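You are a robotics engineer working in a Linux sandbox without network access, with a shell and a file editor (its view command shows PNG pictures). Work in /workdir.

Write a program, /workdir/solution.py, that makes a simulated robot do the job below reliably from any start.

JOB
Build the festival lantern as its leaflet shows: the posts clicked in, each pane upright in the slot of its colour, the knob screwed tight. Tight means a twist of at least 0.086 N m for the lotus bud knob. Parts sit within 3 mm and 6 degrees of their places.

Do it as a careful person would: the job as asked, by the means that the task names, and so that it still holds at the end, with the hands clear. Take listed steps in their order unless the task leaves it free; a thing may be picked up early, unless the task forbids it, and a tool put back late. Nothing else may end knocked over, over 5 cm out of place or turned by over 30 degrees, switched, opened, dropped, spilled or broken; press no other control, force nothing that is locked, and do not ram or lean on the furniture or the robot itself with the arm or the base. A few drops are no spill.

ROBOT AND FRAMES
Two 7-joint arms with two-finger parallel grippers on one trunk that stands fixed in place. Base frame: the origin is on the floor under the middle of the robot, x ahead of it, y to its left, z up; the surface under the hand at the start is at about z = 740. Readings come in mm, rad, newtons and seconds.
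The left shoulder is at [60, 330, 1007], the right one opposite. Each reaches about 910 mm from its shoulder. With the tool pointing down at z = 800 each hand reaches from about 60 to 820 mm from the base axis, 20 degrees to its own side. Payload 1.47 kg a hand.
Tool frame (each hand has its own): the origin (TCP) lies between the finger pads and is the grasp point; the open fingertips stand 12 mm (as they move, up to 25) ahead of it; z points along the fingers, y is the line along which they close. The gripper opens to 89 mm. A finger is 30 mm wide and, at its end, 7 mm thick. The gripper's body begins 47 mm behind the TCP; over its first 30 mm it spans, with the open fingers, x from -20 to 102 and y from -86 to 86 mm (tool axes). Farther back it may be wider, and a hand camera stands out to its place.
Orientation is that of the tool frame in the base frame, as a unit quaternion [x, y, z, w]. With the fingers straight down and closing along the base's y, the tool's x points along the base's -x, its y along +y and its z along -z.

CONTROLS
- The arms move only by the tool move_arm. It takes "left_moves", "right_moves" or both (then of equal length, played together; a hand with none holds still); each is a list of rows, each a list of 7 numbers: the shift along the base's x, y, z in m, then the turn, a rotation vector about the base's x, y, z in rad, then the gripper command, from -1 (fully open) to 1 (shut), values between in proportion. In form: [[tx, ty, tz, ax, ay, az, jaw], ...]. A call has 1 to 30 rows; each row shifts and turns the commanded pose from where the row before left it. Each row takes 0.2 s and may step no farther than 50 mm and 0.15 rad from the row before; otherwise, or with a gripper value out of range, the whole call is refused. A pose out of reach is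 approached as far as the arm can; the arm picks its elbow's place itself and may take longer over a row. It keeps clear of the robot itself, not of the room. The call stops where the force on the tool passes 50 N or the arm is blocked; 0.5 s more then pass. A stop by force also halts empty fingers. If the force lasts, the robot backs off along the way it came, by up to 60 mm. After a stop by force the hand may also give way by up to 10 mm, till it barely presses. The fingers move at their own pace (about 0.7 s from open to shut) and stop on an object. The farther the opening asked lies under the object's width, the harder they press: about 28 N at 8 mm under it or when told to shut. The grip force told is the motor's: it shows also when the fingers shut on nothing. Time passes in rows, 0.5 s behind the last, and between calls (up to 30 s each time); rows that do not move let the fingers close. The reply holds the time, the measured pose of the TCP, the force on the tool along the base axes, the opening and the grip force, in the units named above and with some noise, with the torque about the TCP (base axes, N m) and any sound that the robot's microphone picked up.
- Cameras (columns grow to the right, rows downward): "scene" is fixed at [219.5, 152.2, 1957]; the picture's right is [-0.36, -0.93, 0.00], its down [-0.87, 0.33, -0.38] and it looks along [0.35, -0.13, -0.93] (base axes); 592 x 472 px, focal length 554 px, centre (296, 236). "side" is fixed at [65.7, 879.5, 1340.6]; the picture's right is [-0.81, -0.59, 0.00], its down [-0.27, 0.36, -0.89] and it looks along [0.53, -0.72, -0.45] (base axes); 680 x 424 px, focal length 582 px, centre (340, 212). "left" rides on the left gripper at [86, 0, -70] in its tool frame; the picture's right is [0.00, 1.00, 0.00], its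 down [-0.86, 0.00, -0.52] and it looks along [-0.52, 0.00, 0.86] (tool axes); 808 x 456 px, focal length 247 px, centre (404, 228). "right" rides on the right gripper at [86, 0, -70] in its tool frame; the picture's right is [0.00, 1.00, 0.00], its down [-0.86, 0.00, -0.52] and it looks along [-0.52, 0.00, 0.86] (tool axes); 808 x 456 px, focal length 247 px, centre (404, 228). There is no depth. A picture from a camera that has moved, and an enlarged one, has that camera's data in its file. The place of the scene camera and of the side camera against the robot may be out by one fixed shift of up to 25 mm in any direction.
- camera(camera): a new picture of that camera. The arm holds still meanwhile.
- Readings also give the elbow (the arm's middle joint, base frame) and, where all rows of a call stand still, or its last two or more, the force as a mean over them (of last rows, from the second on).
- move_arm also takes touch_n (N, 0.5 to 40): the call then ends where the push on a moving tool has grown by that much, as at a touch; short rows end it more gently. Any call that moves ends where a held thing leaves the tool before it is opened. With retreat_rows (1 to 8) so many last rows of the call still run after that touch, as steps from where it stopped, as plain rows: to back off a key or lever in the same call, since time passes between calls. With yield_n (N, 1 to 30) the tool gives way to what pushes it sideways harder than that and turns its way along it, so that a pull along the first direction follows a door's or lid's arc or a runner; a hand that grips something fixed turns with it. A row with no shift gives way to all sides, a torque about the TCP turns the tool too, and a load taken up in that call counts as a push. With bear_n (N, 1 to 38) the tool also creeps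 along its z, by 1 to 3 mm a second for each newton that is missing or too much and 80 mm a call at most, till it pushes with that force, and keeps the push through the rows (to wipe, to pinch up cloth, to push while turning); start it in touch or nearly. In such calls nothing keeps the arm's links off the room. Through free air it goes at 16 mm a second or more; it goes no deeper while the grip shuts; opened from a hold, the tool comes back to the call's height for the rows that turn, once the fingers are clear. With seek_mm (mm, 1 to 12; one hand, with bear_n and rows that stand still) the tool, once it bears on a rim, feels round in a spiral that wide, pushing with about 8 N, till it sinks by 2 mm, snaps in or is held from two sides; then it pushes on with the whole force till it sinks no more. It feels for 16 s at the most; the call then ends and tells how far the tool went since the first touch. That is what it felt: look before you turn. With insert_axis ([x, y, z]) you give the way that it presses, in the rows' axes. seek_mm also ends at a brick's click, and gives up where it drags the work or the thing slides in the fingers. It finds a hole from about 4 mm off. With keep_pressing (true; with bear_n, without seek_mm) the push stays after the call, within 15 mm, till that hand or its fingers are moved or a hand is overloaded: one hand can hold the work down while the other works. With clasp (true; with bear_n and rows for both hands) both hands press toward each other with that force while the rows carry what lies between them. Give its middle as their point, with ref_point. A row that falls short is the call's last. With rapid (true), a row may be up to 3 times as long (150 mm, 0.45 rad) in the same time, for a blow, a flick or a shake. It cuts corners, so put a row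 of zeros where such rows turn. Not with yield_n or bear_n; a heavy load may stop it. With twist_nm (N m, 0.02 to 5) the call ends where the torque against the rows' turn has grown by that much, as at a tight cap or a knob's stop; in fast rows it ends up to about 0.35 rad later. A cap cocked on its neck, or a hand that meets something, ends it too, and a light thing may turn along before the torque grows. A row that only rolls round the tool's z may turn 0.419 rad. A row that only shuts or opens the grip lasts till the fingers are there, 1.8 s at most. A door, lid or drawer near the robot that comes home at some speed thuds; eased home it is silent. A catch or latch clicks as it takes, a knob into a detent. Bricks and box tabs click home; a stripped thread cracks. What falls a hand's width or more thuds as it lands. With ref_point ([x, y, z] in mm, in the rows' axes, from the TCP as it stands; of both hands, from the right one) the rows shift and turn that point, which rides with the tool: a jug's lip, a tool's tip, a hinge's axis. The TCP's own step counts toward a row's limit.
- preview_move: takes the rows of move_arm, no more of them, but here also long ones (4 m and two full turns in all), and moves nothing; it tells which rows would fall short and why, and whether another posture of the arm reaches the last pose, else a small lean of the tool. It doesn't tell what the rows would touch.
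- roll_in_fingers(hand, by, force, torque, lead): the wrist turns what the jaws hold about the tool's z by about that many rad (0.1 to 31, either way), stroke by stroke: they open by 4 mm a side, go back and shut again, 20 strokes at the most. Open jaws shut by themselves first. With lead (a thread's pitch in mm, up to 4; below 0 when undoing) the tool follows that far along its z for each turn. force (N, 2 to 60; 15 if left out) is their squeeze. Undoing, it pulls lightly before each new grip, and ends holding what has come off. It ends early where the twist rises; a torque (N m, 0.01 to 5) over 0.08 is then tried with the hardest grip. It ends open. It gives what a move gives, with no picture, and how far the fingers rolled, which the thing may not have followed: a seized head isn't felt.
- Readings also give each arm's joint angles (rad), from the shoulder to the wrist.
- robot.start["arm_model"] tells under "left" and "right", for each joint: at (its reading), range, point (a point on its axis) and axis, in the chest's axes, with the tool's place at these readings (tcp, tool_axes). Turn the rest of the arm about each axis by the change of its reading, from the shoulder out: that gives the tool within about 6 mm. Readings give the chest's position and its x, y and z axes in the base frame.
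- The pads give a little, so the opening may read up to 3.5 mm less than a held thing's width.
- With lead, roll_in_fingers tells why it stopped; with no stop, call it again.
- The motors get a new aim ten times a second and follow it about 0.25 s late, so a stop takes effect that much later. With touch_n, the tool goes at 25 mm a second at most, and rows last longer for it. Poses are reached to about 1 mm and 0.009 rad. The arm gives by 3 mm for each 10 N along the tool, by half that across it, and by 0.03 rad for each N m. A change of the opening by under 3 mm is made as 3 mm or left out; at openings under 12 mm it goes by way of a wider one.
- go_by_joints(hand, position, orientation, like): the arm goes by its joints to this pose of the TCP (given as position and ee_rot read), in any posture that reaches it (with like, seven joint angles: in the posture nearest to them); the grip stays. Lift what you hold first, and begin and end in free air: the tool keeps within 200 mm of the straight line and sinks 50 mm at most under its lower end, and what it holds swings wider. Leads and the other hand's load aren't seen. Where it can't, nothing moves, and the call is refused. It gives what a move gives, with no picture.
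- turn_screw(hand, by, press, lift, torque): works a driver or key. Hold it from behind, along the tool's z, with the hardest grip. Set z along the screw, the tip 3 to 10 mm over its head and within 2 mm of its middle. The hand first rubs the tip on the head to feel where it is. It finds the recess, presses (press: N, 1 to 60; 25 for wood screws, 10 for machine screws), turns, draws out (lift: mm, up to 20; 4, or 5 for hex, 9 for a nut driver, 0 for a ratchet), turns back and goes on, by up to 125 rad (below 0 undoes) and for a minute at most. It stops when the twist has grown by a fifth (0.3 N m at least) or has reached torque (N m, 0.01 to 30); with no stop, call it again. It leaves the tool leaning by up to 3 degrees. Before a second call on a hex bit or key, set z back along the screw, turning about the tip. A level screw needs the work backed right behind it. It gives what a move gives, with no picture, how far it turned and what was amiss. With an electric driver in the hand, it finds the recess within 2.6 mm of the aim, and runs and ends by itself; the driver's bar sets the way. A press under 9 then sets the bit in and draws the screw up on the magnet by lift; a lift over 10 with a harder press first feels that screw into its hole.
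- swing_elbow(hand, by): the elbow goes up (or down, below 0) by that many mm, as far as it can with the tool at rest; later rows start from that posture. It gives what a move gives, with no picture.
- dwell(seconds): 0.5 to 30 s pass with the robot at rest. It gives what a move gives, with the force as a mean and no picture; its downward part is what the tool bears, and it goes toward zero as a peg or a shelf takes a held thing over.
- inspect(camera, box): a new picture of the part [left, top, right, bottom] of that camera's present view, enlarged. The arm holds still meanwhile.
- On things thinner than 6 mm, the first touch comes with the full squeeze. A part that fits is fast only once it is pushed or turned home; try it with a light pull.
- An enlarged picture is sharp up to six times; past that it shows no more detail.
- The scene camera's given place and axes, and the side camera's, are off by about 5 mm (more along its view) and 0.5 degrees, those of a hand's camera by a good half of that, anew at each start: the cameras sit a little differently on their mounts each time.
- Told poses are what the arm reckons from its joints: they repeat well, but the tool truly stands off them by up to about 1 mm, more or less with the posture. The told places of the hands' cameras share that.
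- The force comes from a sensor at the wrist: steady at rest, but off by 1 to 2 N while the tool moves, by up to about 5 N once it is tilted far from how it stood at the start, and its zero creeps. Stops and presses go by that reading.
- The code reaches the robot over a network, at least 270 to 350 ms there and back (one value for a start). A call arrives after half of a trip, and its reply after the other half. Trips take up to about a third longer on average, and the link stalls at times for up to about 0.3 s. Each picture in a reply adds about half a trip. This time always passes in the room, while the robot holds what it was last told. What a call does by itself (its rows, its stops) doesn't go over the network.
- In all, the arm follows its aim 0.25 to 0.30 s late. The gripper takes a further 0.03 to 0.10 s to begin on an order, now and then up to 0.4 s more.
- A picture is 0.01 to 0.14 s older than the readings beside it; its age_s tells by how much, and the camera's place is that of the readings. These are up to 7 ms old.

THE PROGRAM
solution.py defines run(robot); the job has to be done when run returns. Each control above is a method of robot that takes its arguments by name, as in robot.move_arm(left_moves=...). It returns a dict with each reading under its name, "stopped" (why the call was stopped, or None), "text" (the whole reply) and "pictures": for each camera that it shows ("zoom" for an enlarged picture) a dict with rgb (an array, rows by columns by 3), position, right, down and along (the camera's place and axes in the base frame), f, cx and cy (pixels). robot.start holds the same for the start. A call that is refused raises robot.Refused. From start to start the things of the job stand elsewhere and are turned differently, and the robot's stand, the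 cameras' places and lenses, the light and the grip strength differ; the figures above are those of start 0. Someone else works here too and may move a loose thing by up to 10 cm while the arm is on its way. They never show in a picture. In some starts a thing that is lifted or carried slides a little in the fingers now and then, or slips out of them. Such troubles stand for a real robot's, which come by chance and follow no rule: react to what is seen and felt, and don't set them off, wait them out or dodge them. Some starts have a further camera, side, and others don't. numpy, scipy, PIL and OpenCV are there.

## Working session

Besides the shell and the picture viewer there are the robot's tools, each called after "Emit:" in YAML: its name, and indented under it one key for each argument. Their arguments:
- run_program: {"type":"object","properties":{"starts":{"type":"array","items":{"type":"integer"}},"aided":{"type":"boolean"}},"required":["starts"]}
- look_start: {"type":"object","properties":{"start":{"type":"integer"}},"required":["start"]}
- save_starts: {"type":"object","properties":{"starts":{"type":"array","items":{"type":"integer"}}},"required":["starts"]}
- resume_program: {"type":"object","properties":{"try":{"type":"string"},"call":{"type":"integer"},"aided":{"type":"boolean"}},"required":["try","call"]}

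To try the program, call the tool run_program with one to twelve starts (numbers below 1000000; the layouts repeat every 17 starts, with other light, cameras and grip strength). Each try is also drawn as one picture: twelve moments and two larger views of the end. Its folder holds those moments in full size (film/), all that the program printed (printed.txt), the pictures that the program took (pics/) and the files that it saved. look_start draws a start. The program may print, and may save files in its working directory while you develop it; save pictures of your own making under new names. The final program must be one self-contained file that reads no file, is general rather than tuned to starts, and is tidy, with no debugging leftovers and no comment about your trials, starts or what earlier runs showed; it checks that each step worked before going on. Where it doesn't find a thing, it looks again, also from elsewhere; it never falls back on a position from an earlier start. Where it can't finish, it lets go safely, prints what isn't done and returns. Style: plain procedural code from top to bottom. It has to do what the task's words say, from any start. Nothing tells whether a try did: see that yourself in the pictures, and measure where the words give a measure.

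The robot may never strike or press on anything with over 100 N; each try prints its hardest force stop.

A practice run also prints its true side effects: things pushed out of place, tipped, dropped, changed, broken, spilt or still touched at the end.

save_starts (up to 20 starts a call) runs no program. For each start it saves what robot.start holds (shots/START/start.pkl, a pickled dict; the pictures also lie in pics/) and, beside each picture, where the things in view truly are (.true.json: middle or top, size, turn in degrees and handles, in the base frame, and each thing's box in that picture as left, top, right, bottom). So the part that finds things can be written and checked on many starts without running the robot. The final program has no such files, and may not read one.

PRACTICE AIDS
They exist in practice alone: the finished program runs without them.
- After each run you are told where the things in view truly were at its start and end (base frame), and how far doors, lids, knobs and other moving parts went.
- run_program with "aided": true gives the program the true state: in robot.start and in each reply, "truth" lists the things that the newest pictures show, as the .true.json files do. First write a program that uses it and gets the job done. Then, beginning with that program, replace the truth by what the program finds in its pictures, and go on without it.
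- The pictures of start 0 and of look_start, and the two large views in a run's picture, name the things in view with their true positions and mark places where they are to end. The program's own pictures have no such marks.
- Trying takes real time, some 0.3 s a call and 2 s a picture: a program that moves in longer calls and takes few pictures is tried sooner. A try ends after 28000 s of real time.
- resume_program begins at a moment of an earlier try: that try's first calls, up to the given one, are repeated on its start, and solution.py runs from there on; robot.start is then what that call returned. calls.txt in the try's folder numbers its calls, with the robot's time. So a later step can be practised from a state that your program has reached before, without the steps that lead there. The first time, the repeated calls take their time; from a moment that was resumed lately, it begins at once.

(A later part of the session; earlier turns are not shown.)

```bash
cd /workdir && cat src/80_handle.py
```

```text
# ---------------------------------------------------------------- taking things

def find_again(root, hand, view):
    """Fits a loose thing in a close view; if it is not there, looks for it round about."""
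    if view is not None and settle_on(root, view, [root["pose"]], 10, 0.08):
        return True
    for camera in (hand, *fixed_cameras()):
        if find(root, photo(camera), middle_of(root), 150):
            return True
    for member in family(root):
        member["lost"] = True
    return False


def look_at(thing, hand):
    """Measures a thing from the hand that waits by it. False if it is no longer about there."""
    root, before = root_of(thing), middle_of(thing)
    view = photo(hand, room_round([thing], 20 if root is thing else 45))
    if not find_again(root, hand, view) or view is None or norm(middle_of(thing) - before) > 12:
        return False
    for pane in riders(root["name"]) if thing["kind"] == "pane" else []:
        if pane["kind"] == "pane" and norm(pane["pose"][0] - thing["pose"][0]) < 45:
            find_lean(pane, [view])
    if root is not thing:
        fit([view], [in_holder(thing)], (3, 2, 1.5, 1.0, 0.7))
    if not borne_out([thing], [view]):
        thing.update(host=None, lost=True)
    return not thing["lost"]


def centred(pose, thing, grip):
    """A thing's pose in the tool frame after the fingers have shut on it."""
    point = carry(pose, carry(grip["pose"], vec(0, 0, 12)))
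    closing = pose[1] @ grip["pose"][1][:, 1]
    if thing["kind"] in ("pane", "base"):
        rotation = align(closing, vec(0, 1, 0))
    else:
        rotation = align(pose[1][:, 2], unit(pose[1][:, 2] * (1, 0, 1)))
    return shifted(pivoted(pose, rotation, point), -point[1] * vec(0, 1, 0))


def steady(pane, hand):
    """Opens the fingers just a little and sways them, so that the pane ends leaning on neither."""
    set_opening(hand, 12.3)
    aim, (position, axes) = STATE["aim"][hand], tool_pose(hand)
    middle = np.clip((seat_pose(pane["station"])[0] - position) @ axes[:, 1], -1.5, 1.5)
    sways = middle + vec(1, 2, 2.5, 2.5, 1.3, 0, -1.3, -2.5, -2.5, -2.5, -1.3, 0, 0)
    play(hand, [shifted(aim, sway * axes[:, 1]) for sway in sways])


def let_go(hand, opening):
    """Opens the fingers and draws them back."""
    for thing in riders(hand):
        thing["host"] = None
    set_opening(hand, opening)
    return go(hand, backed(tool_pose(hand)))


def grasp(thing, hand, grip, angle):
    """Goes to a thing, looks at it and shuts the fingers on it. False if they hold nothing."""
    on_thing = compose((vec(0, 0, 0), spin(angle)), grip["pose"])
    STATE["opening"][hand] = grip["opening"]
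    if not (park(other_hand(hand)) and travel(hand, backed(compose(thing["pose"], on_thing)))
            and look_at(thing, hand)):
        return False
    tool = compose(thing["pose"], on_thing)
    if hand_gap(obstacles(hand, family(thing)), tool, grip["opening"]) < 0.7:
        return False
    free = force_on(hand)
    if go_exactly(hand, backed(tool, BACK - 5), 1.5) and go(hand, tool, touch_n=5) \
            and go_exactly(hand, tool, touch_n=5) and norm(force_on(hand) - free) < 4:
        set_opening(hand, max(grip["width"] - (3 if thing["kind"] == "drum" else 9), 0))
        if is_gripped(hand, grip):
            planned = thing["pose"][0], thing["pose"][1] @ spin(angle)
            in_hand = centred(compose(invert(tool_pose(hand)), planned), thing, grip)
            thing.update({"host": hand, "grip": grip,
                          "in hand": (in_hand[0], in_hand[1] @ spin(-angle))})
            return True
    let_go(hand, grip["opening"])
    return False


def take(thing, hand, grip, angle):
    """Grasps a thing and draws it straight out of where it stands."""
    rise, host = rise_of(thing), thing["host"]
    if not grasp(thing, hand, grip, angle):
        return False
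    start = STATE["aim"][hand]
    if not go(hand, shifted(tool_pose(hand), rise * UP), touch_n=6) and thing["host"] == hand:
        play(hand, straight(STATE["aim"][hand], start))
        let_go(hand, grip["opening"])
        thing["host"] = host
    return thing["host"] == hand


# ---------------------------------------------------------------- watching a joint

def height_over(thing, station):
    return thing["pose"][0][2] - seat_pose(station)[0][2]


def joint_of(station):
    """Points that enclose the place where a thing meets its seat."""
    reach = (-station["size"], station["size"])
    return seat_pose(station)[0] + grid(reach, reach, (-8, 8)) + station["mouth"] * UP


def watch(hand, thing, station):
    """Takes the free hand to where its camera best shows the held thing go into its seat.

    The holding hand's camera can't tell well how the thing lies between the pads."""
    seat, held = seat_pose(station)[0], tool_pose(thing["host"])
    cloud, height = obstacles(hand).data, height_over(thing, station)
    tree = cKDTree(np.vstack([cloud, cloud - height * UP, cloud + BACK * UP]))
    bearing, poses = heading(seat - shoulder(hand)), []
    for around, away, level, lean, roll in grid(span(2.0, 0.4), (230, 320), (930, 1020, 1110),
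                                                (0.45, 0.85), (-1.4, 0, 1.4)):
        toward = spin(bearing + around)[:, 0]
        poses.append((vec(*(seat - away * toward)[:2], level),
                      turn(lean * np.cross(toward, UP)) @ tool_axes(bearing + roll)))
    joints, strain = postures(hand, poses)
    skin = skin_of([thing])
    skin = np.r_[skin[thinned(len(skin), 30)], joint_of(station) + height * UP]
    lens, others, ranked = lens_of(hand), known_things(family(thing)), []
    wrists = arm_links(hand, joints)[0][:, 4]
    own_side = (SIDE[hand] * wrists[:, 1] > 40) & (wrists[:, 0] > 130)
    for k in np.flatnonzero((strain < 0.8) & own_side & (arm_gaps(tree, hand, joints) > 40)):
        view = lens_at(lens, poses[k])
        seen = in_sight(view, np.r_[skin, skin - height * UP], others).reshape(2, -1).mean(1)
        ray = middle_of(thing) - height * UP - view["told"][0]
        merit = seen[0] * (0.3 + seen[1]) * (0.4 + abs(unit(ray) @ held[1][:, 1]))
        if seen[0] > 0.4:
            awkward = max(0.15 - joints[k, 1], 0) + max(0.5 - joints[k, 5], 0) + strain[k] ** 3
            ranked.append((norm(ray) / 1500 + 0.4 * awkward - merit, k))
    roomy = (k for _, k in sorted(ranked) if hand_gap(tree, poses[k], OPEN) > 35)
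    STATE["opening"][hand] = OPEN
    return any(travel(hand, poses[k]) for k in itertools.islice(roomy, 6))


def in_fingers(thing, play):
    """A held thing, free to slide and turn on the pads, as fit takes it."""
    twist = 3 if thing["kind"] in ("frame", "roof") else 1
    return thing, pivot_of(thing), freedom(play * vec(1.5, 0.3, 1.5), play * vec(0.5, 2.5, twist),
                                           tool_pose(thing["host"])[1])


def look_at_joint(thing, station, watchers, play):
    """Measures the held thing and what it goes into, in the same pictures. False if either is
    not as it should be; play tells how loosely the thing's place in the fingers is known."""
    hand, root = thing["host"], root_of(THINGS[station["host"]])
    views = [photo(hand), photo(hand, joint_of(station))]
    views += [photo(camera, np.r_[room_round([thing], 25), joint_of(station)])
              for camera in watchers]
    views = [view for view in views if view]
    set_pose(root, at_rest(root, root["pose"]))
    starts = thing["pose"], root["pose"]
    fit(views, [in_fingers(thing, play), resting(root, 2.0)])
    for doubtful, start, reach, swing in ((root, starts[1], 8, 0.05), (thing, starts[0], 20, 0.5)):
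        if watchers and not matches(doubtful, views):
            set_pose(doubtful, start)
            search(doubtful, views, reach, swing)
            fit(views, [in_fingers(thing, play), resting(root, 2.0)])
    if matches(thing, views):
        thing["in hand"] = compose(invert(tool_pose(hand)), thing["pose"])
    if not matches(root, views):
        set_pose(root, starts[1])
        find_again(root, hand, None)
        return False
    return matches(thing, views)


def matches(thing, views):
    """Whether each view that shows enough of a thing has its edges where they should be."""
    found = [evidence(firm_family(thing), [view]) for view in views]
    return all(count < 40 or edges > 0.6 for edges, _, count in found)


# ---------------------------------------------------------------- joining things

def tool_over(thing, station, angle, height):
    """The tool's pose that has the held thing so high over its seat."""
    position, axes = seat_pose(station)
    return compose((position + height * UP, axes @ spin(angle)), invert(thing["in hand"]))


def off_line(thing, station, goal):
    """How far aside the held thing's joint is from where it would be with the tool at the goal."""
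    joint = seat_pose(station)[0] + (height_over(thing, station) + station["foot"]) * UP
    change = compose(goal, invert(tool_pose(thing["host"])))
    twist = abs(turn_of(change[1])[2]) * station["size"] if thing["shape"]["fold"] else 0
    return norm((carry(change, joint) - joint)[:2]) + 0.5 * twist


def enter(thing, station, angle, aside, free):
    """Eases the held thing into the mouth of its seat in small steps, each of which also
    corrects it sideways. False if it meets the rim."""
    hand, entry, height = thing["host"], station["entry"], height_over(thing, station)
    for step in range(20):
        goal = shifted(tool_over(thing, station, angle, height), aside)
        waiting = 0.6 < height - entry < 3.2 and step < 10 and off_line(thing, station, goal) > 0.35
        down = 0.3 if waiting else min(2.0, max(1.3, height - entry - 2.5))
        go(hand, shifted(eased(hand, goal), -down * UP))
        if thing["host"] != hand:
            return False
        height = height_over(thing, station)
        if height < max(entry - 3, station["short"]) or (force_on(hand) - free)[2] > 2.5:
            break
    return height < max(entry - 2, station["short"])


def lower(thing, station):
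    """Lowers the held thing till it meets something. False if that is not its seat."""
    hand = thing["host"]
    drop, aim = height_over(thing, station) + 2.5, STATE["aim"][hand]
    play(hand, straight(aim, shifted(aim, -drop * UP), 2.0), touch_n=3)
    return thing["host"] == hand and height_over(thing, station) < station["short"]


def insert(thing, station, angle):
    """Brings the held thing down from over its seat and in. Where it meets the rim, it is
    lifted and tried a little aside, best the way that the rim pushed it."""
    hand, aside = thing["host"], 0 * UP
    go_exactly(hand, tool_over(thing, station, angle, height_over(thing, station)), 1.5)
    free = force_on(hand)
    if not (go(hand, tool_over(thing, station, angle, station["entry"] + 7), touch_n=5)
            and thing["host"] == hand and look_at_joint(thing, station, [], 0.1)):
        return False
    for guess in ring_of(1.0, 0, 5)[[0, 2, 4, 1, 3]]:
        if enter(thing, station, angle, aside, free):
            return lower(thing, station)
        push = (force_on(hand) - free) * (1, 1, 0)
        aside = aside + 0.8 * unit(push) if norm(push) > 1 else seat_pose(station)[1] @ guess
        go(hand, shifted(tool_pose(hand), 4 * UP))
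        if thing["host"] != hand or norm(force_on(hand) - free) > 3:
            break
    return False


def put(thing, station, angle):
    """Carries the held thing to a station and lowers it in. It is still held when this ends."""
    hand = thing["host"]
    for _ in range(3):
        grip = dict(thing["grip"], pose=invert(thing["in hand"]))
        cost, better = best_stance(hand, obstacles(hand, family(thing), parked=True), thing,
                                   seat_pose(station), station["rise"], grip)
        angle = better if cost < math.inf else angle
        if not (park(other_hand(hand)) and thing["host"] == hand
                and travel(hand, tool_over(thing, station, angle, station["rise"]))
                and thing["host"] == hand):
            return False
        if station["host"] is None:
            return lower(thing, station)
        seat = seat_pose(station)[0]
        watchers = [other_hand(hand)] if watch(other_hand(hand), thing, station) else fixed_cameras()
        if thing["host"] == hand and look_at_joint(thing, station, watchers, 1.0) \
                and norm(seat_pose(station)[0] - seat) < 12 \
                and insert(thing, station, angle):
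            return True
        if thing["host"] != hand:
            return False
        go(hand, shifted(tool_pose(hand),
                         max(station["rise"] - height_over(thing, station), 0) * UP))
        if thing["host"] != hand or THINGS[station["host"]]["lost"]:
            return False
    return False


def press(post, station):
    """Pushes the held post straight down, a little harder each time, till it clicks."""
    hand = post["host"]
    (position, axes), aim, free = tool_pose(hand), STATE["aim"][hand], force_on(hand)[2]
    clicked = False
    for _ in range(25):
        push = force_on(hand)[2] - free
        if clicked or push > 45.5 or post["host"] != hand:
            break
        down = min(4.0, (47 - push) / 1.5)
        moved = go(hand, (vec(*position[:2], tool_pose(hand)[0][2] - down), axes))
        clicked = "snap" in STATE["text"] or "click" in STATE["text"]
        if not moved:
            return clicked
    play(hand, straight(STATE["aim"][hand], (vec(*aim[0][:2], tool_pose(hand)[0][2]), aim[1])))
    return clicked


def knob_gap(station):
    """How high the knob stands over its seat, as both hands see it. None if it is not there."""
    knob = THINGS["knob"]
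    set_pose(knob, seat_pose(station))
    views = [view for view in (photo(hand, room_round([knob], 35)) for hand in HANDS) if view]
    fit(views, [resting(THINGS["base"], 2.0)])
    set_pose(knob, seat_pose(station))
    shifts = np.outer(np.arange(-1, 12, 0.5), UP)
    scores = sum(sweep(knob, view, shifts, [0 * UP], 1.0, 150, 250) for view in views)
    set_pose(knob, shifted(knob["pose"], shifts[scores.argmax()]))
    return shifts[scores.argmax(), 2] if borne_out([knob], views) else None


def screw(knob, station):
    """Turns the held knob down its thread till it is tight on the roof."""
    hand = knob["host"]
    by, over_knob = 20, shifted(tool_pose(hand), -knob["pose"][0])
    for _ in range(8):
        note(STATE["robot"].roll_in_fingers(hand=hand, by=by, force=15, torque=TWIST,
                                            lead=math.copysign(1, by)))
        STATE["aim"][hand], STATE["opening"][hand] = tool_pose(hand), knob["grip"]["opening"]
        tight = by > 0 and "torque asked" in str(STATE["stopped"])
        stand_still(hand)
        gap = knob_gap(station)
        if gap is None or tight and gap < 2:
            return gap is not None
        by = -7 if tight else 20
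        go_exactly(hand, shifted(over_knob, knob["pose"][0]), touch_n=5)
    return False


def release(thing, station, hand):
    """Lets go of a thing at its station and checks with both cameras that it sits right."""
    thing.update(host=None, station=station, lost=False)
    if thing["grip"]["width"] < 8 and thing["kind"] == "pane":
        steady(thing, hand)
    let_go(hand, thing["grip"]["opening"])
    if station["host"] is None:
        set_pose(thing, at_rest(thing, thing["pose"]))
        return look_at(thing, hand)
    views = [view for view in (photo(camera, room_round([thing], 45))
                               for camera in (hand, other_hand(hand))) if view]
    return (fit_seated(thing, station, views)
            and norm(thing["pose"][0] - seat_pose(station)[0]) < 2.5
            and (thing["kind"] == "pane" or lean_of(thing) < 4.5 * DEG))


def straighten(pane):
    """Sets a pane upright that has tipped against a rail of its slot."""
    for _ in range(4):
        if lean_of(pane) < 1.8 * DEG:
            return True
        here = make_station(None, pane["pose"], 0, 0, 0)
        cost, *hop = best_hop(pane, here, here, {})
        if cost < math.inf and grasp(pane, *hop[:3]):
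            hand, (foot, axes) = hop[0], pane["pose"]
            go_exactly(hand, pivoted(tool_pose(hand), align(axes[:, 2], UP), foot), touch_n=8)
            if pane["host"] != hand or not release(pane, pane["station"], hand):
                return False
    return lean_of(pane) < 1.8 * DEG
```

```bash
cd /workdir && cat src/90_job.py src/55_survey.py
```

```text
# ---------------------------------------------------------------- the job

def put_back(thing, start):
    """Frees the hand of a thing that could not be put where it should go."""
    hand = thing["host"]
    for station in [start] * (start["host"] is None) + way_stations(thing):
        if thing["host"] == hand and put(thing, station, 0.0):
            return release(thing, station, hand)
    return thing["host"] != hand


def bring(thing, goals, finish=None):
    """Brings a thing to one of the goals, by way of other places if it takes another grip."""
    for _ in range(8):
        refresh()
        hop = plan_move(thing, goals) if find_lost() else None
        if hop is None:
            return False
        station, hand, grip, angle, end_angle = hop
        start = make_station(thing["host"], thing["pose"], 0, 15, 0, 6.0)
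        thing["stations"] = [thing["station"]] * bool(thing["host"]) + [station]
        if take(thing, hand, grip, angle) and put(thing, station, end_angle):
            done = any(station is goal for goal in goals) and (not finish or finish(thing, station))
            if release(thing, station, hand) and done:
                return True
        else:
            thing["failures"].append((hand, grip["cost"]))
            if thing["host"] == hand and not put_back(thing, start):
                return False
    return False


def slide_base():
    """Draws the base along the table to where both hands reach all round it."""
    base = THINGS["base"]
    for _ in range(4):
        refresh()
        start = base["pose"][0]
        if max(norm((start - shoulder(hand))[:2]) for hand in HANDS) < 590:
            return True
        others = cKDTree(skin_of(known_things(family(base)))[:, :2])
        spots = SITE + grid(span(100, 10), span(60, 10), [0])
        way = start + np.linspace(0.2, 1, 9)[:, None, None] * (spots - start)
        room = others.query(way[..., :2])[0] - 108
        far = np.max([norm((spots - shoulder(hand))[:, :2]) for hand in HANDS], axis=0)
        merit = (0.3 * room[-1].clip(max=50) - far.clip(min=560) - 0.1 * norm(spots - start)
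                 - 1000 * (room.min(0) < min(6, others.query(start[:2])[0] - 109)))
        spot = spots[merit.argmax()]
        if norm(spot - start) < 12:
            return True
        hand, grip, angle = plan_slide(base, spot)
        if hand is None:
            return False
        if grasp(base, hand, grip, angle):
            aim = STATE["aim"][hand]
            shift = (spot - base["pose"][0]) * (1, 1, 0) + 0.5 * UP
            play(hand, straight(aim, shifted(aim, shift), 10))
            let_go(hand, grip["opening"])
            set_pose(base, at_rest(base, base["pose"]))
            look_at(base, hand)
    return False


def stand_knob():
    knob = THINGS["knob"]
    spots = [station for station in way_stations(knob) if is_upright(station["seat"])]
    return bring(knob, spots)


def build():
    """The leaflet's steps in their order. Gives what is left undone."""
    if not survey():
        return "finding the parts"
    stand_knob()
    if not bring(THINGS["lamp"], [make_station("base", (PLATE * UP, LEVEL), 7.6, 26, 28)]):
        return "the lamp"
    if not bring(THINGS["drum"], [make_station("lamp", (38 * UP, LEVEL), 18, 72, 32, 2.5, foot=38)]):
        return "the shadow drum"
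    slide_base()
    sockets = [make_station("base", socket, 13.6, 145, 20, 3.0, steepest=0) for socket in SOCKETS]
    sockets.sort(key=lambda socket: -norm(seat_pose(socket)[0] - shoulder("left")))
    for socket in sockets:
        post = min(of_kind("post"), key=lambda post: (post["host"] == "base",
                                                      norm(post["pose"][0] - shoulder("left"))))
        if not bring(post, [socket], press):
            return "the posts"
    for colour in PANE_ORDER:
        pane = next(pane for pane in of_kind("pane") if pane["colour"] == colour)
        slot = make_station("base", STATE["slots"][colour], 13.0, 148, 40)
        if not (bring(pane, [slot]) and straighten(pane)):
            return f"the {colour} pane"
    look_over_panes()
    if not all(straighten(pane) for pane in of_kind("pane")):
        return "the panes"
    if not bring(THINGS["frame"], [make_station("base", (142 * UP, LEVEL), 12, 24, 95)]):
        return "the top frame"
    if not bring(THINGS["roof"], [make_station("frame", (10 * UP, LEVEL), 32, 60, 110, 2.5, foot=22)]):
        return "the roof"
    if not bring(THINGS["knob"], [make_station("roof", (44 * UP, LEVEL), 10, 25, 25, 7.7, steepest=0)],
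                 screw):
        return "the knob"
    return None


def run(robot):
    take_stock(robot)
    for hand in HANDS:
        go_by_joints(hand, parking_pose(hand))
    undone = build()
    for hand in HANDS:
        park(hand)
    print("The lantern is built." if undone is None else f"Not done: {undone} and what follows.")
# ---------------------------------------------------------------- the survey

BLOCK_HOLES = [(hole, LEVEL) for hole in grid((-40, 0, 40), (-20, 20), [5])]
RACK_SLOTS = [(vec(0, 35 * k - 87.5, 6), LEVEL) for k in range(6)]
SOCKETS = [(corner, LEVEL) for corner in ring_of(POST_RING, PLATE)]
SLOTS = [(spin((60 * k + 30) * DEG) @ vec(SLOT_RING, 0, PLATE), spin((60 * k + 120) * DEG))
         for k in range(6)]


def fixed_cameras():
    return [camera for camera in ("scene", "side") if camera in STATE["mounts"]]


def loose_things():
    return [thing for thing in THINGS.values() if thing["host"] is None]


def list_things():
    for kind in ("leaflet", "base", "roof", "frame", "rack", "block", "drum", "lamp", "knob"):
        add_thing(kind, kind)
    for k, (hole, slot) in enumerate(zip(BLOCK_HOLES, RACK_SLOTS)):
        for kind, holder, seat in (("post", "block", hole), ("pane", "rack", slot)):
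            thing = add_thing(f"{kind} {k + 1}", kind, seat, holder)
            thing["station"] = holder_station(holder, seat)


def lookouts():
    """Views to search in, one after the other: the fixed cameras, then the hands from above."""
    for camera in fixed_cameras():
        yield photo(camera)
    for hand in HANDS:
        park(hand)
    for camera in fixed_cameras():
        yield photo(camera)
    for hand in HANDS:
        for x, y in ((480, 120), (640, 120), (640, 400), (400, 400)):
            if travel(hand, (vec(x, SIDE[hand] * y, 1090), tool_axes(0, 0.5))):
                yield photo(hand)
        park(hand)


def find_lost():
    """Searches for all that is lost, from one place after another."""
    views = lookouts()
    while any(thing["lost"] for thing in loose_things()):
        view = next(views, None)
        if view is None:
            return False
        for thing in loose_things():
            if thing["lost"] and not find_seated(thing, view["camera"]):
                find(thing, view)
    return True


def fit_seated(thing, station, views):
    """Fits a thing that should be at a station, and what carries it. False if it is not there."""
    seat, fold = seat_pose(station), thing["shape"]["fold"]
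    turned = heading((seat[1].T @ thing["pose"][1])[:, 0])
    turned -= wrap(turned, 2 * math.pi / fold) if fold else 0
    set_pose(thing, (seat[0], seat[1] @ spin(turned)))
    thing.update(host=station["host"], station=station, lost=False)
    if thing["kind"] == "pane":
        find_lean(thing, views)
    thing["host"] = None
    fit(views, [resting(root_of(THINGS[station["host"]]), 2.0), in_holder(thing)])
    there = borne_out([thing], views)
    thing.update(host=station["host"] if there else None, lost=not there)
    return there


def find_seated(thing, camera):
    """Looks for a lost thing at the stations that it was last carried from and to."""
    for station in thing["stations"]:
        if station["host"] and not THINGS[station["host"]]["lost"]:
            set_pose(thing, seat_pose(station))
            view = photo(camera, room_round([thing], 40))
            if view and fit_seated(thing, station, [view]):
                return True
    return False


def share_in_sight(view, things):
    """How much of what the view could show of the things is not hidden by anything else."""
    clear = dict(view, grippers={}, balls=np.zeros((0, 4)), alone=True)
    return len(edges_in_sight(view, things, 9999)[0]) / max(
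        len(edges_in_sight(clear, things, 9999)[0]), 1) * in_picture(view, skin_of(things)).mean()


def refresh(reach=5.0, least=5.0):
    """Checks in the scene camera that the loose things in sight still are where they were."""
    view = photo("scene")
    for thing in loose_things():
        if thing["lost"] or share_in_sight(view, family(thing)) < 0.7:
            continue
        before = thing["pose"]
        if not settle_on(thing, view, [before], reach, 0.03):
            find(thing, view, middle_of(thing), 140)
        if norm(thing["pose"][0] - before[0]) < least:
            set_pose(thing, before)


def sight_base(camera):
    """The base's pose as a camera shows it, free in every way, with the weights of that pose."""
    base = THINGS["base"]
    start, view = base["pose"], photo(camera, room_round([base], 30))
    if view is None or share_in_sight(view, [base]) < 0.4:
        return []
    search(base, [view], 35, 0.1)
    found, best, sighting = base["pose"], 0.0, []
    for depth in span(8 if camera in HANDS else 24, 4 if camera in HANDS else 12):
        set_pose(base, shifted(found, depth * unit(found[0] - view["told"][0])))
        spread = fit([view], [(base, base["pose"][0], freedom([15] * 3, [1.0] * 3))],
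                     (3, 2.5, 1.5, 1.0, 0.7, 0.7, 0.7))
        spread += np.linalg.inv(freedom([0.4] * 3, [0.1] * 3))
        share = evidence([base], [view])[0]
        if share > best and borne_out([base], [view]):
            best, sighting = share, [(view, compose(invert(eye_of(view)), base["pose"]),
                                      np.linalg.cholesky(np.linalg.inv(spread)).T)]
    set_pose(base, start)
    return sighting


def solve_mounts(sightings):
    """Sets how each camera really sits, so that all sightings agree on one base on the table."""
    cameras, base = list(STATE["mounts"]), THINGS["base"]
    slack = np.concatenate([[3 if camera in HANDS else 15] * 3 + [0.4 * DEG] * 3
                            for camera in cameras])

    def unpack(numbers):
        mounts = {camera: (six[:3], turn(six[3:]))
                  for camera, six in zip(cameras, (numbers[3:] * slack).reshape(-1, 6))}
        return (vec(*numbers[:2], TABLE), spin(numbers[2] * DEG)), mounts

    def misfits(numbers):
        (position, axes), mounts = unpack(numbers)
        rows = [numbers[3:]]
        for view, seen, weights in sightings:
            pose = compose(compose(view["told"], mounts[view["camera"]]), seen)
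            rows.append(weights @ np.r_[pose[0] - position, turn_of(pose[1] @ axes.T)])
        return np.concatenate(rows)

    first = np.r_[base["pose"][0][:2], heading(base["pose"][1][:, 0]) / DEG, 0 * slack]
    solution = least_squares(misfits, first, loss="soft_l1", f_scale=2)
    if (np.abs(solution.fun[len(slack):]).reshape(-1, 6).max(1) > 5).sum() > 2:
        return False
    pose, STATE["mounts"] = unpack(solution.x)
    shift = (pose[0] - base["pose"][0]) * (1, 1, 0)
    for thing in loose_things():
        set_pose(thing, shifted(thing["pose"], shift))
    set_pose(base, pose)
    return True


def calibrate():
    """Looks at the base with every camera, the hands' from several sides, to learn their mounts."""
    sightings = [sighting for camera in fixed_cameras() for sighting in sight_base(camera)]
    for hand in HANDS:
        toward = (THINGS["base"]["pose"][0] - shoulder(hand)) * (1, 1, 0)
        bearing, count = heading(toward), len(sightings)
        for lean, roll, height in ((0.1, 1.3, 205), (0.7, 0, 190), (0.1, -1.3, 205), (0, 0, 190)):
            spot = shoulder(hand) + unit(toward) * min(norm(toward) - 15, 640 + 120 * lean)
            axes = tool_axes(bearing, lean) @ spin(roll)
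            if travel(hand, (vec(*spot[:2], TABLE + height), axes)):
                sightings += sight_base(hand)
        park(hand)
        if len(sightings) < count + 3:
            return False
    return solve_mounts(sightings)


def read_colours():
    """Tells the panes' colours, and the colours of the base's slots."""
    panes, rack, base = of_kind("pane"), THINGS["rack"], THINGS["base"]
    views = [photo(camera, room_round(panes, 10)) for camera in fixed_cameras()]
    views = [view for view in views if view]
    settle_on(rack, views[0], [rack["pose"]], 8, 0.03)
    for pane in panes:
        find_lean(pane, views[:1])
    fit(views, [in_holder(pane) for pane in panes], (4, 2.5, 1.5, 1.0))
    bar = grid(range(-26, 27, 2), (-1, 0, 1), [118])
    for pane, colour in zip(panes, sort_colours([carry(p["pose"], bar) for p in panes], views)):
        pane["colour"] = colour
    view = photo("scene", room_round([base], 10))
    fit([view], [resting(base)])
    rails = grid(range(-24, 25, 2), (-5.2, 5.2), [11.8])
    patches = [carry(compose(base["pose"], slot), rails) for slot in SLOTS]
    STATE["slots"] = dict(zip(sort_colours(patches, [view]), SLOTS))


def in_holder(thing):
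    """A part that stands in a hole or slot with some play, as fit takes it."""
    along = 2.5 if thing["kind"] == "pane" else 0.7
    lean = (1.5, 0.3, 1.2) if thing["kind"] == "pane" else (2, 2, 0.01)
    return thing, thing["pose"][0], freedom([along, 0.7, 0.3], lean, thing["pose"][1])


def find_lean(pane, views):
    """Sets a pane's foot on the middle line of its slot and leans it as the views show it best."""
    foot, axes = seat_pose(pane["station"])
    along = np.clip((pane["pose"][0] - foot) @ axes[:, 0], -9, 9)
    foot, axes = foot + along * axes[:, 0], axes @ spin(0 if axes[:, 0] @ pane["pose"][1][:, 0] > 0
                                                        else math.pi)
    set_pose(pane, (foot, axes))
    turns = np.outer(span(8 * DEG, 0.5 * DEG), axes[:, 0])
    scores = sum(sweep(pane, view, np.zeros((1, 3)), turns, 1.0, 200, 250) for view in views)
    set_pose(pane, (foot, turn(turns[scores.argmax()]) @ axes))


def look_over_panes():
    """Measures how the panes in the lantern lean."""
    base = THINGS["base"]
    for hand in HANDS:
        park(hand)
    view = photo("scene", room_round(family(base), 15))
    start = base["pose"]
    fit([view], [resting(base, 0.5)])
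    for pane in of_kind("pane"):
        find_lean(pane, [view])
    set_pose(base, start)


def lean_of(thing):
    return math.acos(min(thing["pose"][1][2, 2], 1))


def survey():
    """Finds everything and learns how the cameras sit."""
    list_things()
    for _ in range(3):
        if not find_lost():
            return False
        if calibrate():
            refresh(12, 0)
            read_colours()
            return True
        for thing in THINGS.values():
            thing["lost"] = True
    return False
```

```bash
cd /workdir && cat src/60_move.py src/70_plan.py
```

```text
# ---------------------------------------------------------------- moving

def is_gripped(hand, grip):
    """Whether the fingers press on something about as wide as the grip has it."""
    width = STATE[hand + "_width"]
    return STATE[hand + "_grasp_force"] > 3 and max(grip["width"] - 5, 1) < width < grip["width"] + 4


def note(reply):
    """Takes in a reply's readings; what a hand holds goes along with it, unless it slipped out."""
    STATE.update({key: value for key, value in reply.items() if key != "pictures"})
    for hand in HANDS:
        for thing in riders(hand):
            set_pose(thing, compose(tool_pose(hand), thing["in hand"]))
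            if not is_gripped(hand, thing["grip"]):
                thing.update(host=None, lost=True)


def force_on(hand):
    return vec(*STATE[hand + "_contact_force"])


def play(hand, poses, **options):
    """Leads the hand's aim through the poses, a row for each. False if it was stopped."""
    jaw = float(np.clip(1 - 2 * STATE["opening"][hand] / OPEN, -1, 1))
    for first in range(0, len(poses), 30):
        rows = []
        for position, axes in poses[first:first + 30]:
            aim = STATE["aim"][hand]
            rows.append([*((position - aim[0]) / 1000).tolist(),
                         *turn_of(axes @ aim[1].T).round(6).tolist(), jaw])
            STATE["aim"][hand] = position, axes
        note(STATE["robot"].move_arm(**{hand + "_moves": rows}, **options))
        if STATE["stopped"]:
            STATE["aim"][hand] = tool_pose(hand)
            return False
    return True


def stand_still(hand, rows=1, **options):
    return play(hand, [STATE["aim"][hand]] * rows, **options)


def set_opening(hand, width):
    STATE["opening"][hand] = width
    stand_still(hand)


def straight(start, end, step=40.0):
    """Poses along the straight way between two poses that are turned much alike."""
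    rotation = turn_of(end[1] @ start[1].T)
    count = int(max(norm(end[0] - start[0]) / step, norm(rotation) / 0.12)) + 1
    return [(start[0] + t * (end[0] - start[0]), turn(t * rotation) @ start[1])
            for t in np.arange(1, count + 1) / count]


def swept(hand, start, end, step):
    """Poses between any two. The hand goes round the shoulder, and the tool's lean and roll
    change apart, so that neither shoulder nor wrist flips."""
    ends = []
    for pose in (start, end):
        bearing, lean, roll = split_axes(hand, pose)
        ends.append(np.r_[(pose[0] - shoulder(hand)) @ spin(bearing), bearing, lean, roll])
    change = ends[1] - ends[0]
    length = norm(change[:3]) + abs(change[3]) * max(norm(end[:2]) for end in ends)
    angle = abs(change[3] + change[7]) + norm(change[4:7]) * (1 + 0.5 * abs(change[3]))
    count = int(max(length, 330 * angle, 165 * abs(change[7])) / step) + 1
    return [(shoulder(hand) + spin(p[3]) @ p[:3], spin(p[3]) @ turn(p[4:7]) @ tool_axes(p[7]))
            for p in ends[0] + np.outer(np.arange(1, count + 1) / count, change)]


def go(hand, goal, **options):
    """A short straight move, steered by where the hand really is."""
    now, aim = tool_pose(hand), STATE["aim"][hand]
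    end = aim[0] + goal[0] - now[0], goal[1] @ now[1].T @ aim[1]
    return play(hand, straight(aim, end), **options)


def off_goal(hand, goal):
    """How far the hand is from a pose, with its turn taken at an arm of 100 mm."""
    now = tool_pose(hand)
    return max(norm(now[0] - goal[0]), 100 * norm(turn_of(now[1] @ goal[1].T)))


def eased(hand, goal):
    """A goal drawn a little toward the hand: the joints stick, so full corrections overshoot."""
    error = goal[0] - tool_pose(hand)[0]
    return shifted(goal, -np.clip(0.6 * error, -0.35, 0.35))


def go_exactly(hand, goal, within=0.8, **options):
    for _ in range(3):
        if off_goal(hand, goal) > within and not go(hand, eased(hand, goal), **options):
            return False
    return off_goal(hand, goal) < 3


def clearances(hand, tree, poses, width, load):
    """The room round hand, arm and load at each pose; far below zero where it is out of reach."""
    joints, strain = postures(hand, poses)
    if strain.max() > 1.03:
        return np.full(len(poses), -99.0)
    gaps = arm_gaps(tree, hand, joints)
    for k, pose in enumerate(poses):
        gaps[k] = min(gaps[k], hand_gap(tree, pose, width), *table_gaps(pose, width))
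        if len(load):
            points = carry(pose, load)
            gaps[k] = min(gaps[k], load_gap(tree, points), points[:, 2].min() - TABLE)
    return gaps


def raised(hand, pose, height, by_leaning):
    """The pose lifted to a height and, to stay in reach there, drawn in or leant outward."""
    pose = shifted(pose, max(height - pose[0][2], 0) * UP)
    outward = spin(split_axes(hand, pose)[0]) @ vec(1, 0, 0)
    options = [(pose[0], turn(0.08 * k * np.cross(outward, UP)) @ pose[1]) if by_leaning
               else shifted(pose, -15 * k * outward) for k in range(12)]
    return options[np.argmin(np.maximum(postures(hand, options)[1], 0.85))]


def plan_route(hand, goal):
    """The poses to pass on a clear way to the goal, the lowest such way; None without one."""
    start = tool_pose(hand)
    held = [member for thing in riders(hand) for member in family(thing)]
    load = carry(invert(start), skin_of(held))
    load, tree = load[thinned(len(load), 500)], obstacles(hand, held)
    width = STATE[hand + "_width"] if held else STATE["opening"][hand]
    at_ends = [max(clearances(hand, tree, [pose], width, load)[0], 1) for pose in (start, goal)]
    lowest, best = min(start[0][2], goal[0][2]), (0.0, None)
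    for height, by_leaning in [(0, False), *itertools.product(range(860, 1200, 45), (False, True))]:
        if 0 < height < lowest + 15:
            continue
        stops = [raised(hand, pose, height, by_leaning) for pose in (start, goal) if height]
        stops = [start, *stops, goal]
        poses = [pose for a, b in zip(stops, stops[1:]) for pose in swept(hand, a, b, 14)]
        positions = np.array([pose[0] for pose in poses])
        wanted = np.min([0.75 * gap + 0.12 * norm(positions - end[0])
                         for gap, end in zip(at_ends, (start, goal))], axis=0).clip(max=22)
        share = (clearances(hand, tree, poses, width, load) / wanted).min()
        if share >= 1:
            return stops[1:]
        best = max(best, (share, stops[1:]), key=lambda pair: pair[0])
    return best[1] if best[0] > 0.4 else None


def follow_route(hand, goal):
    """Takes the hand to a pose by a clear way. False if it did not get there."""
    stops = plan_route(hand, goal)
    if stops is None:
        return False
    poses = []
    for start, end in zip([STATE["aim"][hand]] + stops, stops):
        poses += swept(hand, start, end, 40) + [end]
    if not play(hand, poses):
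        return False
    if off_goal(hand, goal) > 4:
        STATE["aim"][hand] = tool_pose(hand)
    return go_exactly(hand, goal, 1.5)


def parking_pose(hand):
    return vec(420, SIDE[hand] * 700, 1040), tool_axes(SIDE[hand] * 0.8)


def drift(hand):
    """How far each joint is from the elbow-up posture that the plans count on."""
    return np.abs(postures(hand, [tool_pose(hand)])[0][0] - STATE[hand + "_joint angles"])


def is_wound_up(hand):
    """Whether shoulder or wrist have turned over, or the wrist is so straight that it may."""
    off = drift(hand)
    return off[0] > 0.9 or off[4] > 1.2 or STATE[hand + "_joint angles"][5] < 0.3


def park(hand):
    """Takes the hand out of the way of the other and of the cameras, and unwinds its arm."""
    goal = parking_pose(hand)
    if off_goal(hand, goal) > 10 and not follow_route(hand, goal) and STATE["stopped"]:
        return False
    if norm(tool_pose(hand)[0] - goal[0]) < 200 and (drift(hand).max() > 0.4
                                                     or off_goal(hand, goal) > 10):
        go_by_joints(hand, goal)
    return off_goal(hand, goal) < 10


def travel(hand, goal):
    """Takes the hand to a pose, by way of its parking place where the arm must be unwound."""
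    if not riders(hand) and norm(goal[0] - tool_pose(hand)[0]) > 100 and is_wound_up(hand):
        park(hand)
    if follow_route(hand, goal):
        return True
    return (not STATE["stopped"] and is_wound_up(hand) and park(hand)
            and follow_route(hand, goal))


def go_by_joints(hand, goal):
    """Brings the arm to a pose in free air, in the elbow-up posture."""
    like = postures(hand, [goal])[0][0]
    try:
        note(STATE["robot"].go_by_joints(
            hand=hand, position=goal[0].tolist(), like=like.tolist(),
            orientation=Rotation.from_matrix(goal[1]).as_quat().tolist()))
    except STATE["robot"].Refused:
        return False
    STATE["aim"][hand] = tool_pose(hand)
    return off_goal(hand, goal) < 10


def take_stock(robot):
    """Sets up the state from the robot's start."""
    STATE.clear()
    THINGS.clear()
    draw_shapes()
    note(robot.start)
    read_arm_model(robot.start)
    STATE.update({"robot": robot, "gains": {}, "opening": dict.fromkeys(HANDS, OPEN),
                  "aim": {hand: tool_pose(hand) for hand in HANDS},
                  "mounts": dict.fromkeys(robot.start["pictures"], ORIGIN)})
    STATE["first views"] = {camera: make_view(camera, picture)
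                            for camera, picture in robot.start["pictures"].items()}


# ---------------------------------------------------------------- choosing grips

BACK = 65.0   # how far behind its grip the hand waits and looks

# Where round parts are held: the width there, the height, the lowest that the fingers may come,
# how deep and how far aside the part lies on the pads, a cost, and the tilts of the tool.
ROUND_GRIPS = {
    "lamp": [(30, 22, 10.5, (22, 13), 0, 0.0, (45, 35, 55, 65, 75, 90)),
             (5, 70, 59, (8,), 0, 1.5, (45, 55, 65))],
    "drum": [(54, 27, 4, (22, 13), 0, 0.0, (0, 20, 35, 50, 62, 72, 90)),
             (54, 46, 4, (7,), 0, 1.0, (30, 35, 40, 45, 50, 58, 65)),
             (14, 55, 51, (3,), -12, 3.0, (40, 45, 50, 58, 65))],
    "post": [(12, 115, 60, (22,), 0, 0.0, (0, 15, 30, 45, 90))],
    "frame": [(32, 18, 9, (22, 13), 0, 0.0, (0, 15, 30, 45, 60))],
    "roof": [(36, 36, 30.5, (22, 13), 0, 0.0, (0, 15, 30, 45, 60))],
}
# The tilts at which the knob is taken where it lies; with the first it can be put down standing.
KNOB_TILTS = (-30, 90, -90, 75, -75, 105, -105, 60, -60, 120, -120, -45, 135)


def make_grip(point, yaw, tilt, deep, aside, width, cost):
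    """A grip that has a point of the thing on the pads, so deep behind their ends and so aside."""
    axes = tool_axes(yaw * DEG, tilt * DEG)
    return {"pose": (point - axes @ vec(aside, 0, fingertip(width) - deep), axes), "tilt": tilt,
            "width": width, "opening": width + (12 if width < 10 else 15), "cost": cost}


def grips_of(kind):
    """The ways to hold a kind of thing, in its own frame, the surest first."""
    grips = []
    if kind == "base":
        for tilt in (0, 30, -30, 45, -45):
            lowest = PLATE + 3 + 15 * math.sin(abs(tilt) * DEG)
            point = carry(SLOTS[0], vec(0, 0, lowest - PLATE))
            grips.append(make_grip(point, 120, tilt, 0, 0, 14.8, abs(tilt) / 100))
    elif kind == "pane":
        for tilt in (0, 15, -15, 30, -30):
            grips.append(make_grip(vec(0, 0, 106), 0, tilt, 17, 0, 5, abs(tilt) / 40))
        grips.append(dict(make_grip(vec(0, 0, 109), 0, 0, 8, 0, 5, 0.9), opening=12.3))
        for tilt, deep in ((20, 15), (35, 15), (50, 15), (65, 12), (90, 1.5)):
            grips.append(make_grip(vec(0, 0, 98), 90, tilt, deep, 0, 59, 0.6 + tilt / 100))
    elif kind == "knob":
        grips.append(make_grip(20 * UP, 0, 0, 16, 0, 26.6, 0))
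        for k, tilt in enumerate(KNOB_TILTS):
            lean, aside = abs(90 - abs(tilt)) * DEG, math.copysign(1, tilt) * (90 - abs(tilt)) / 8
            deep = (10.7 - (15 - abs(aside)) * math.sin(lean)) / math.cos(lean)
            grips.append(make_grip((22 if tilt == 60 else 20) * UP, 0, tilt, deep, aside, 26.6,
                                   0.1 + 0.03 * k))
    else:
        yaws = (0, 20, 40) if SHAPES[kind]["fold"] else (0,)
        for width, height, lowest, depths, aside, cost, tilts in ROUND_GRIPS[kind]:
            for tilt, yaw, deep in itertools.product(tilts, yaws, depths):
                if tilt < 40 and deep < depths[0]:
                    continue
                deep = min(deep, width / 2 - 1.5) if tilt == 90 else deep
                floor = lowest + deep * math.cos(tilt * DEG) + (15 + aside) * math.sin(tilt * DEG)
                grips.append(make_grip(max(height, floor) * UP, yaw, tilt, deep, aside, width,
                                       cost + 0.15 * tilts.index(tilt) + 5 / deep))
    return sorted(grips, key=lambda grip: grip["cost"])


def backed(tool, distance=BACK):
    return shifted(tool, -distance * tool[1][:, 2])


def best_stance(hand, tree, thing, pose, rise, grip, angles=None):
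    """The easiest way to have this grip on a thing at a pose, which may be any of those that look
    alike: its cost and that turn of the thing. There must be room to rise and to back off."""
    fold, near, tools = thing["shape"]["fold"] or 96, [], []
    for angle in angles or np.arange(fold) * 2 * math.pi / fold:
        tool = compose((pose[0], pose[1] @ spin(angle)), grip["pose"])
        if tool[1][2, 2] < 0.1 and norm(carry(tool, vec(0, 0, -247)) - shoulder(hand)) < 735:
            tips, body = table_gaps(tool, grip["width"])
            near += [(angle, tool)] * bool(tips > 1 and body > 8)
    for angle, tool in (near[k] for k in thinned(len(near), 30)):
        _, lean, roll = split_axes(hand, tool)
        cost = 0.15 * abs(roll) + 0.8 * abs(lean[0]) + 1.5 * max(lean[1], 0)
        if lean[1] < 0.65 and abs(lean[0]) < 1.0:
            tools.append((cost, angle, [tool, shifted(tool, rise * UP), backed(tool)]))
    if not tools:
        return math.inf, 0.0
    joints, strain = postures(hand, [pose for _, _, poses in tools for pose in poses])
    strain, best = strain.reshape(-1, 3).max(1), (math.inf, 0.0)
    costs = np.array([cost for cost, _, _ in tools]) + 1.5 * strain ** 3
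    for k in np.argsort(costs):
        if strain[k] > 1 or costs[k] >= best[0]:
            continue
        tool, risen, behind_it = tools[k][2]
        arm = arm_gaps(tree, hand, joints[3 * k:3 * k + 3]).min()
        gap = hand_gap(tree, tool, grip["opening"]) if arm > 4 else 0
        if gap > 1.5:
            gap = min(gap, hand_gap(tree, risen, grip["width"]) if rise else gap,
                      *(hand_gap(tree, backed(tool, back), grip["opening"]) for back in (30, BACK)))
        if gap > 1.5:
            cost = costs[k] + 0.12 * max(8 - gap, 0) + 0.05 * max(25 - arm, 0)
            best = min(best, (cost, tools[k][1]))
    return best


def best_hop(thing, start, end, known):
    """The cheapest hand and grip that serve at two stations: (cost, hand, grip, turn, turn)."""
    best = (math.inf,)
    for (g, grip), hand in itertools.product(enumerate(grips_of(thing["kind"])), HANDS):
        cost, turns = grip["cost"] + 0.8 * thing["failures"].count((hand, grip["cost"])), []
        for station in (start, end):
            key = id(station), hand, g
            if cost >= best[0] or abs(grip["tilt"]) > station["steepest"]:
                break
            if hand not in known:
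                known[hand] = obstacles(hand, family(thing), parked=True)
            if key not in known:
                known[key] = best_stance(hand, known[hand], thing, seat_pose(station),
                                         station["rise"], grip)
            cost += known[key][0]
            turns.append(known[key][1])
        if len(turns) == 2 and cost < best[0]:
            best = cost, hand, grip, *turns
    return best


def free_spots(hand, thing):
    """Two clear spots of the table in easy reach of the hand, away from where the lantern grows."""
    skin = skin_of(known_things(family(thing)))
    spots = grid(range(300, 720, 15), range(-555, 556, 15))
    room = np.minimum(cKDTree(skin[:, :2]).query(spots)[0], norm(spots - SITE[:2]) - 150)
    merit = ((room - thing["shape"]["radius"]).clip(max=110)
             - 0.4 * np.abs(norm(spots - shoulder(hand)[:2]) - 480)
             - 0.1 * np.abs(spots[:, 1] - shoulder(hand)[1]))
    first = spots[merit.argmax()]
    second = spots[(merit - 1000 * (norm(spots - first) < 130)).argmax()]
    return [spot for spot in (first, second)
            if room[(spots == spot).all(1)] > thing["shape"]["radius"] + 15]


def make_station(host, seat, entry, rise, size, short=1.5, foot=0.0, steepest=180):
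    """A seat on a host. A part meets it at the height entry and is clear of all at rise. Its own
    mouth is foot over its origin; size is half the joint's width. A touch that comes short of the
    seat by less than short counts as being in. steepest limits the tilt of the grip."""
    return {"host": host, "seat": seat, "entry": entry, "rise": rise, "size": size, "foot": foot,
            "mouth": entry + foot, "short": short, "steepest": steepest}


def holder_station(holder, seat):
    return make_station(holder, seat, 16.5, 28, 42 if holder == "rack" else 20, 2.0)


def seat_pose(station):
    if station["host"] is None:
        return station["seat"]
    return compose(THINGS[station["host"]]["pose"], station["seat"])


def way_stations(thing):
    """Places where a thing may be put down, to be taken again by another grip."""
    if thing["kind"] in ("pane", "post"):
        holder, seats = ("rack", RACK_SLOTS) if thing["kind"] == "pane" else ("block", BLOCK_HOLES)
        taken = [rider["pose"][0] for rider in riders(holder)]
        return [holder_station(holder, seat) for seat in seats
                if all(norm(carry(THINGS[holder]["pose"], seat[0]) - p) > 15 for p in taken)]
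    stations = []
    for hand, (position, axes) in itertools.product(HANDS, resting_poses(thing["kind"])):
        for spot in free_spots(hand, thing):
            bearing = heading(spot - shoulder(hand)[:2])
            for yaw in (0,) if is_upright((position, axes)) else (1.8, -1.8):
                pose = vec(*spot, position[2]), spin(bearing + yaw) @ axes
                stations.append(make_station(None, pose, 0, 15, 0, 6.0))
    return stations


def plan_move(thing, goals):
    """The first hop of the cheapest way to one of the goals: (station, hand, grip, turn, turn)."""
    here, known = make_station(None, thing["pose"], 0, rise_of(thing), 0), {}

    def onward(start, hops):
        """The cost of the best way on from a station in so many hops, with its first hop."""
        best = math.inf, None
        for station in goals if hops == 1 else stations:
            cost, *hop = best_hop(thing, start, station, known)
            if hops > 1 and cost < best[0]:
                cost += 1.5 + onward(station, hops - 1)[0]
            if cost < best[0]:
                best = cost, (station, *hop)
        return best

    best = onward(here, 1)
    if best[0] > 4:
        stations = way_stations(thing)
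        best = min(best, onward(here, 2), key=lambda way: way[0])
        if best[0] > 7:
            best = min(best, onward(here, 3), key=lambda way: way[0])
    return best[1]


def plan_slide(thing, spot):
    """The hand, grip and turn with which a thing is best slid to a spot, unturned."""
    best, way = (math.inf, None, None, 0.0), straight(thing["pose"], (spot, thing["pose"][1]), 70)
    for hand in HANDS:
        tree = obstacles(hand, family(thing), parked=True)
        whole = obstacles(hand, parked=True)
        for grip, angle in itertools.product(grips_of(thing["kind"]), np.arange(6) * 60 * DEG):
            cost = grip["cost"] + best_stance(hand, whole, thing, thing["pose"], 0, grip, [angle])[0]
            if cost < best[0]:
                cost += max(best_stance(hand, tree, thing, pose, 0, grip, [angle])[0] for pose in way)
            if cost < best[0]:
                best = cost, hand, grip, angle
    return best[1:]


def rise_of(thing):
    """How far a thing must be drawn straight up to be free."""
    return thing["station"]["rise"] if thing["host"] else 12
```

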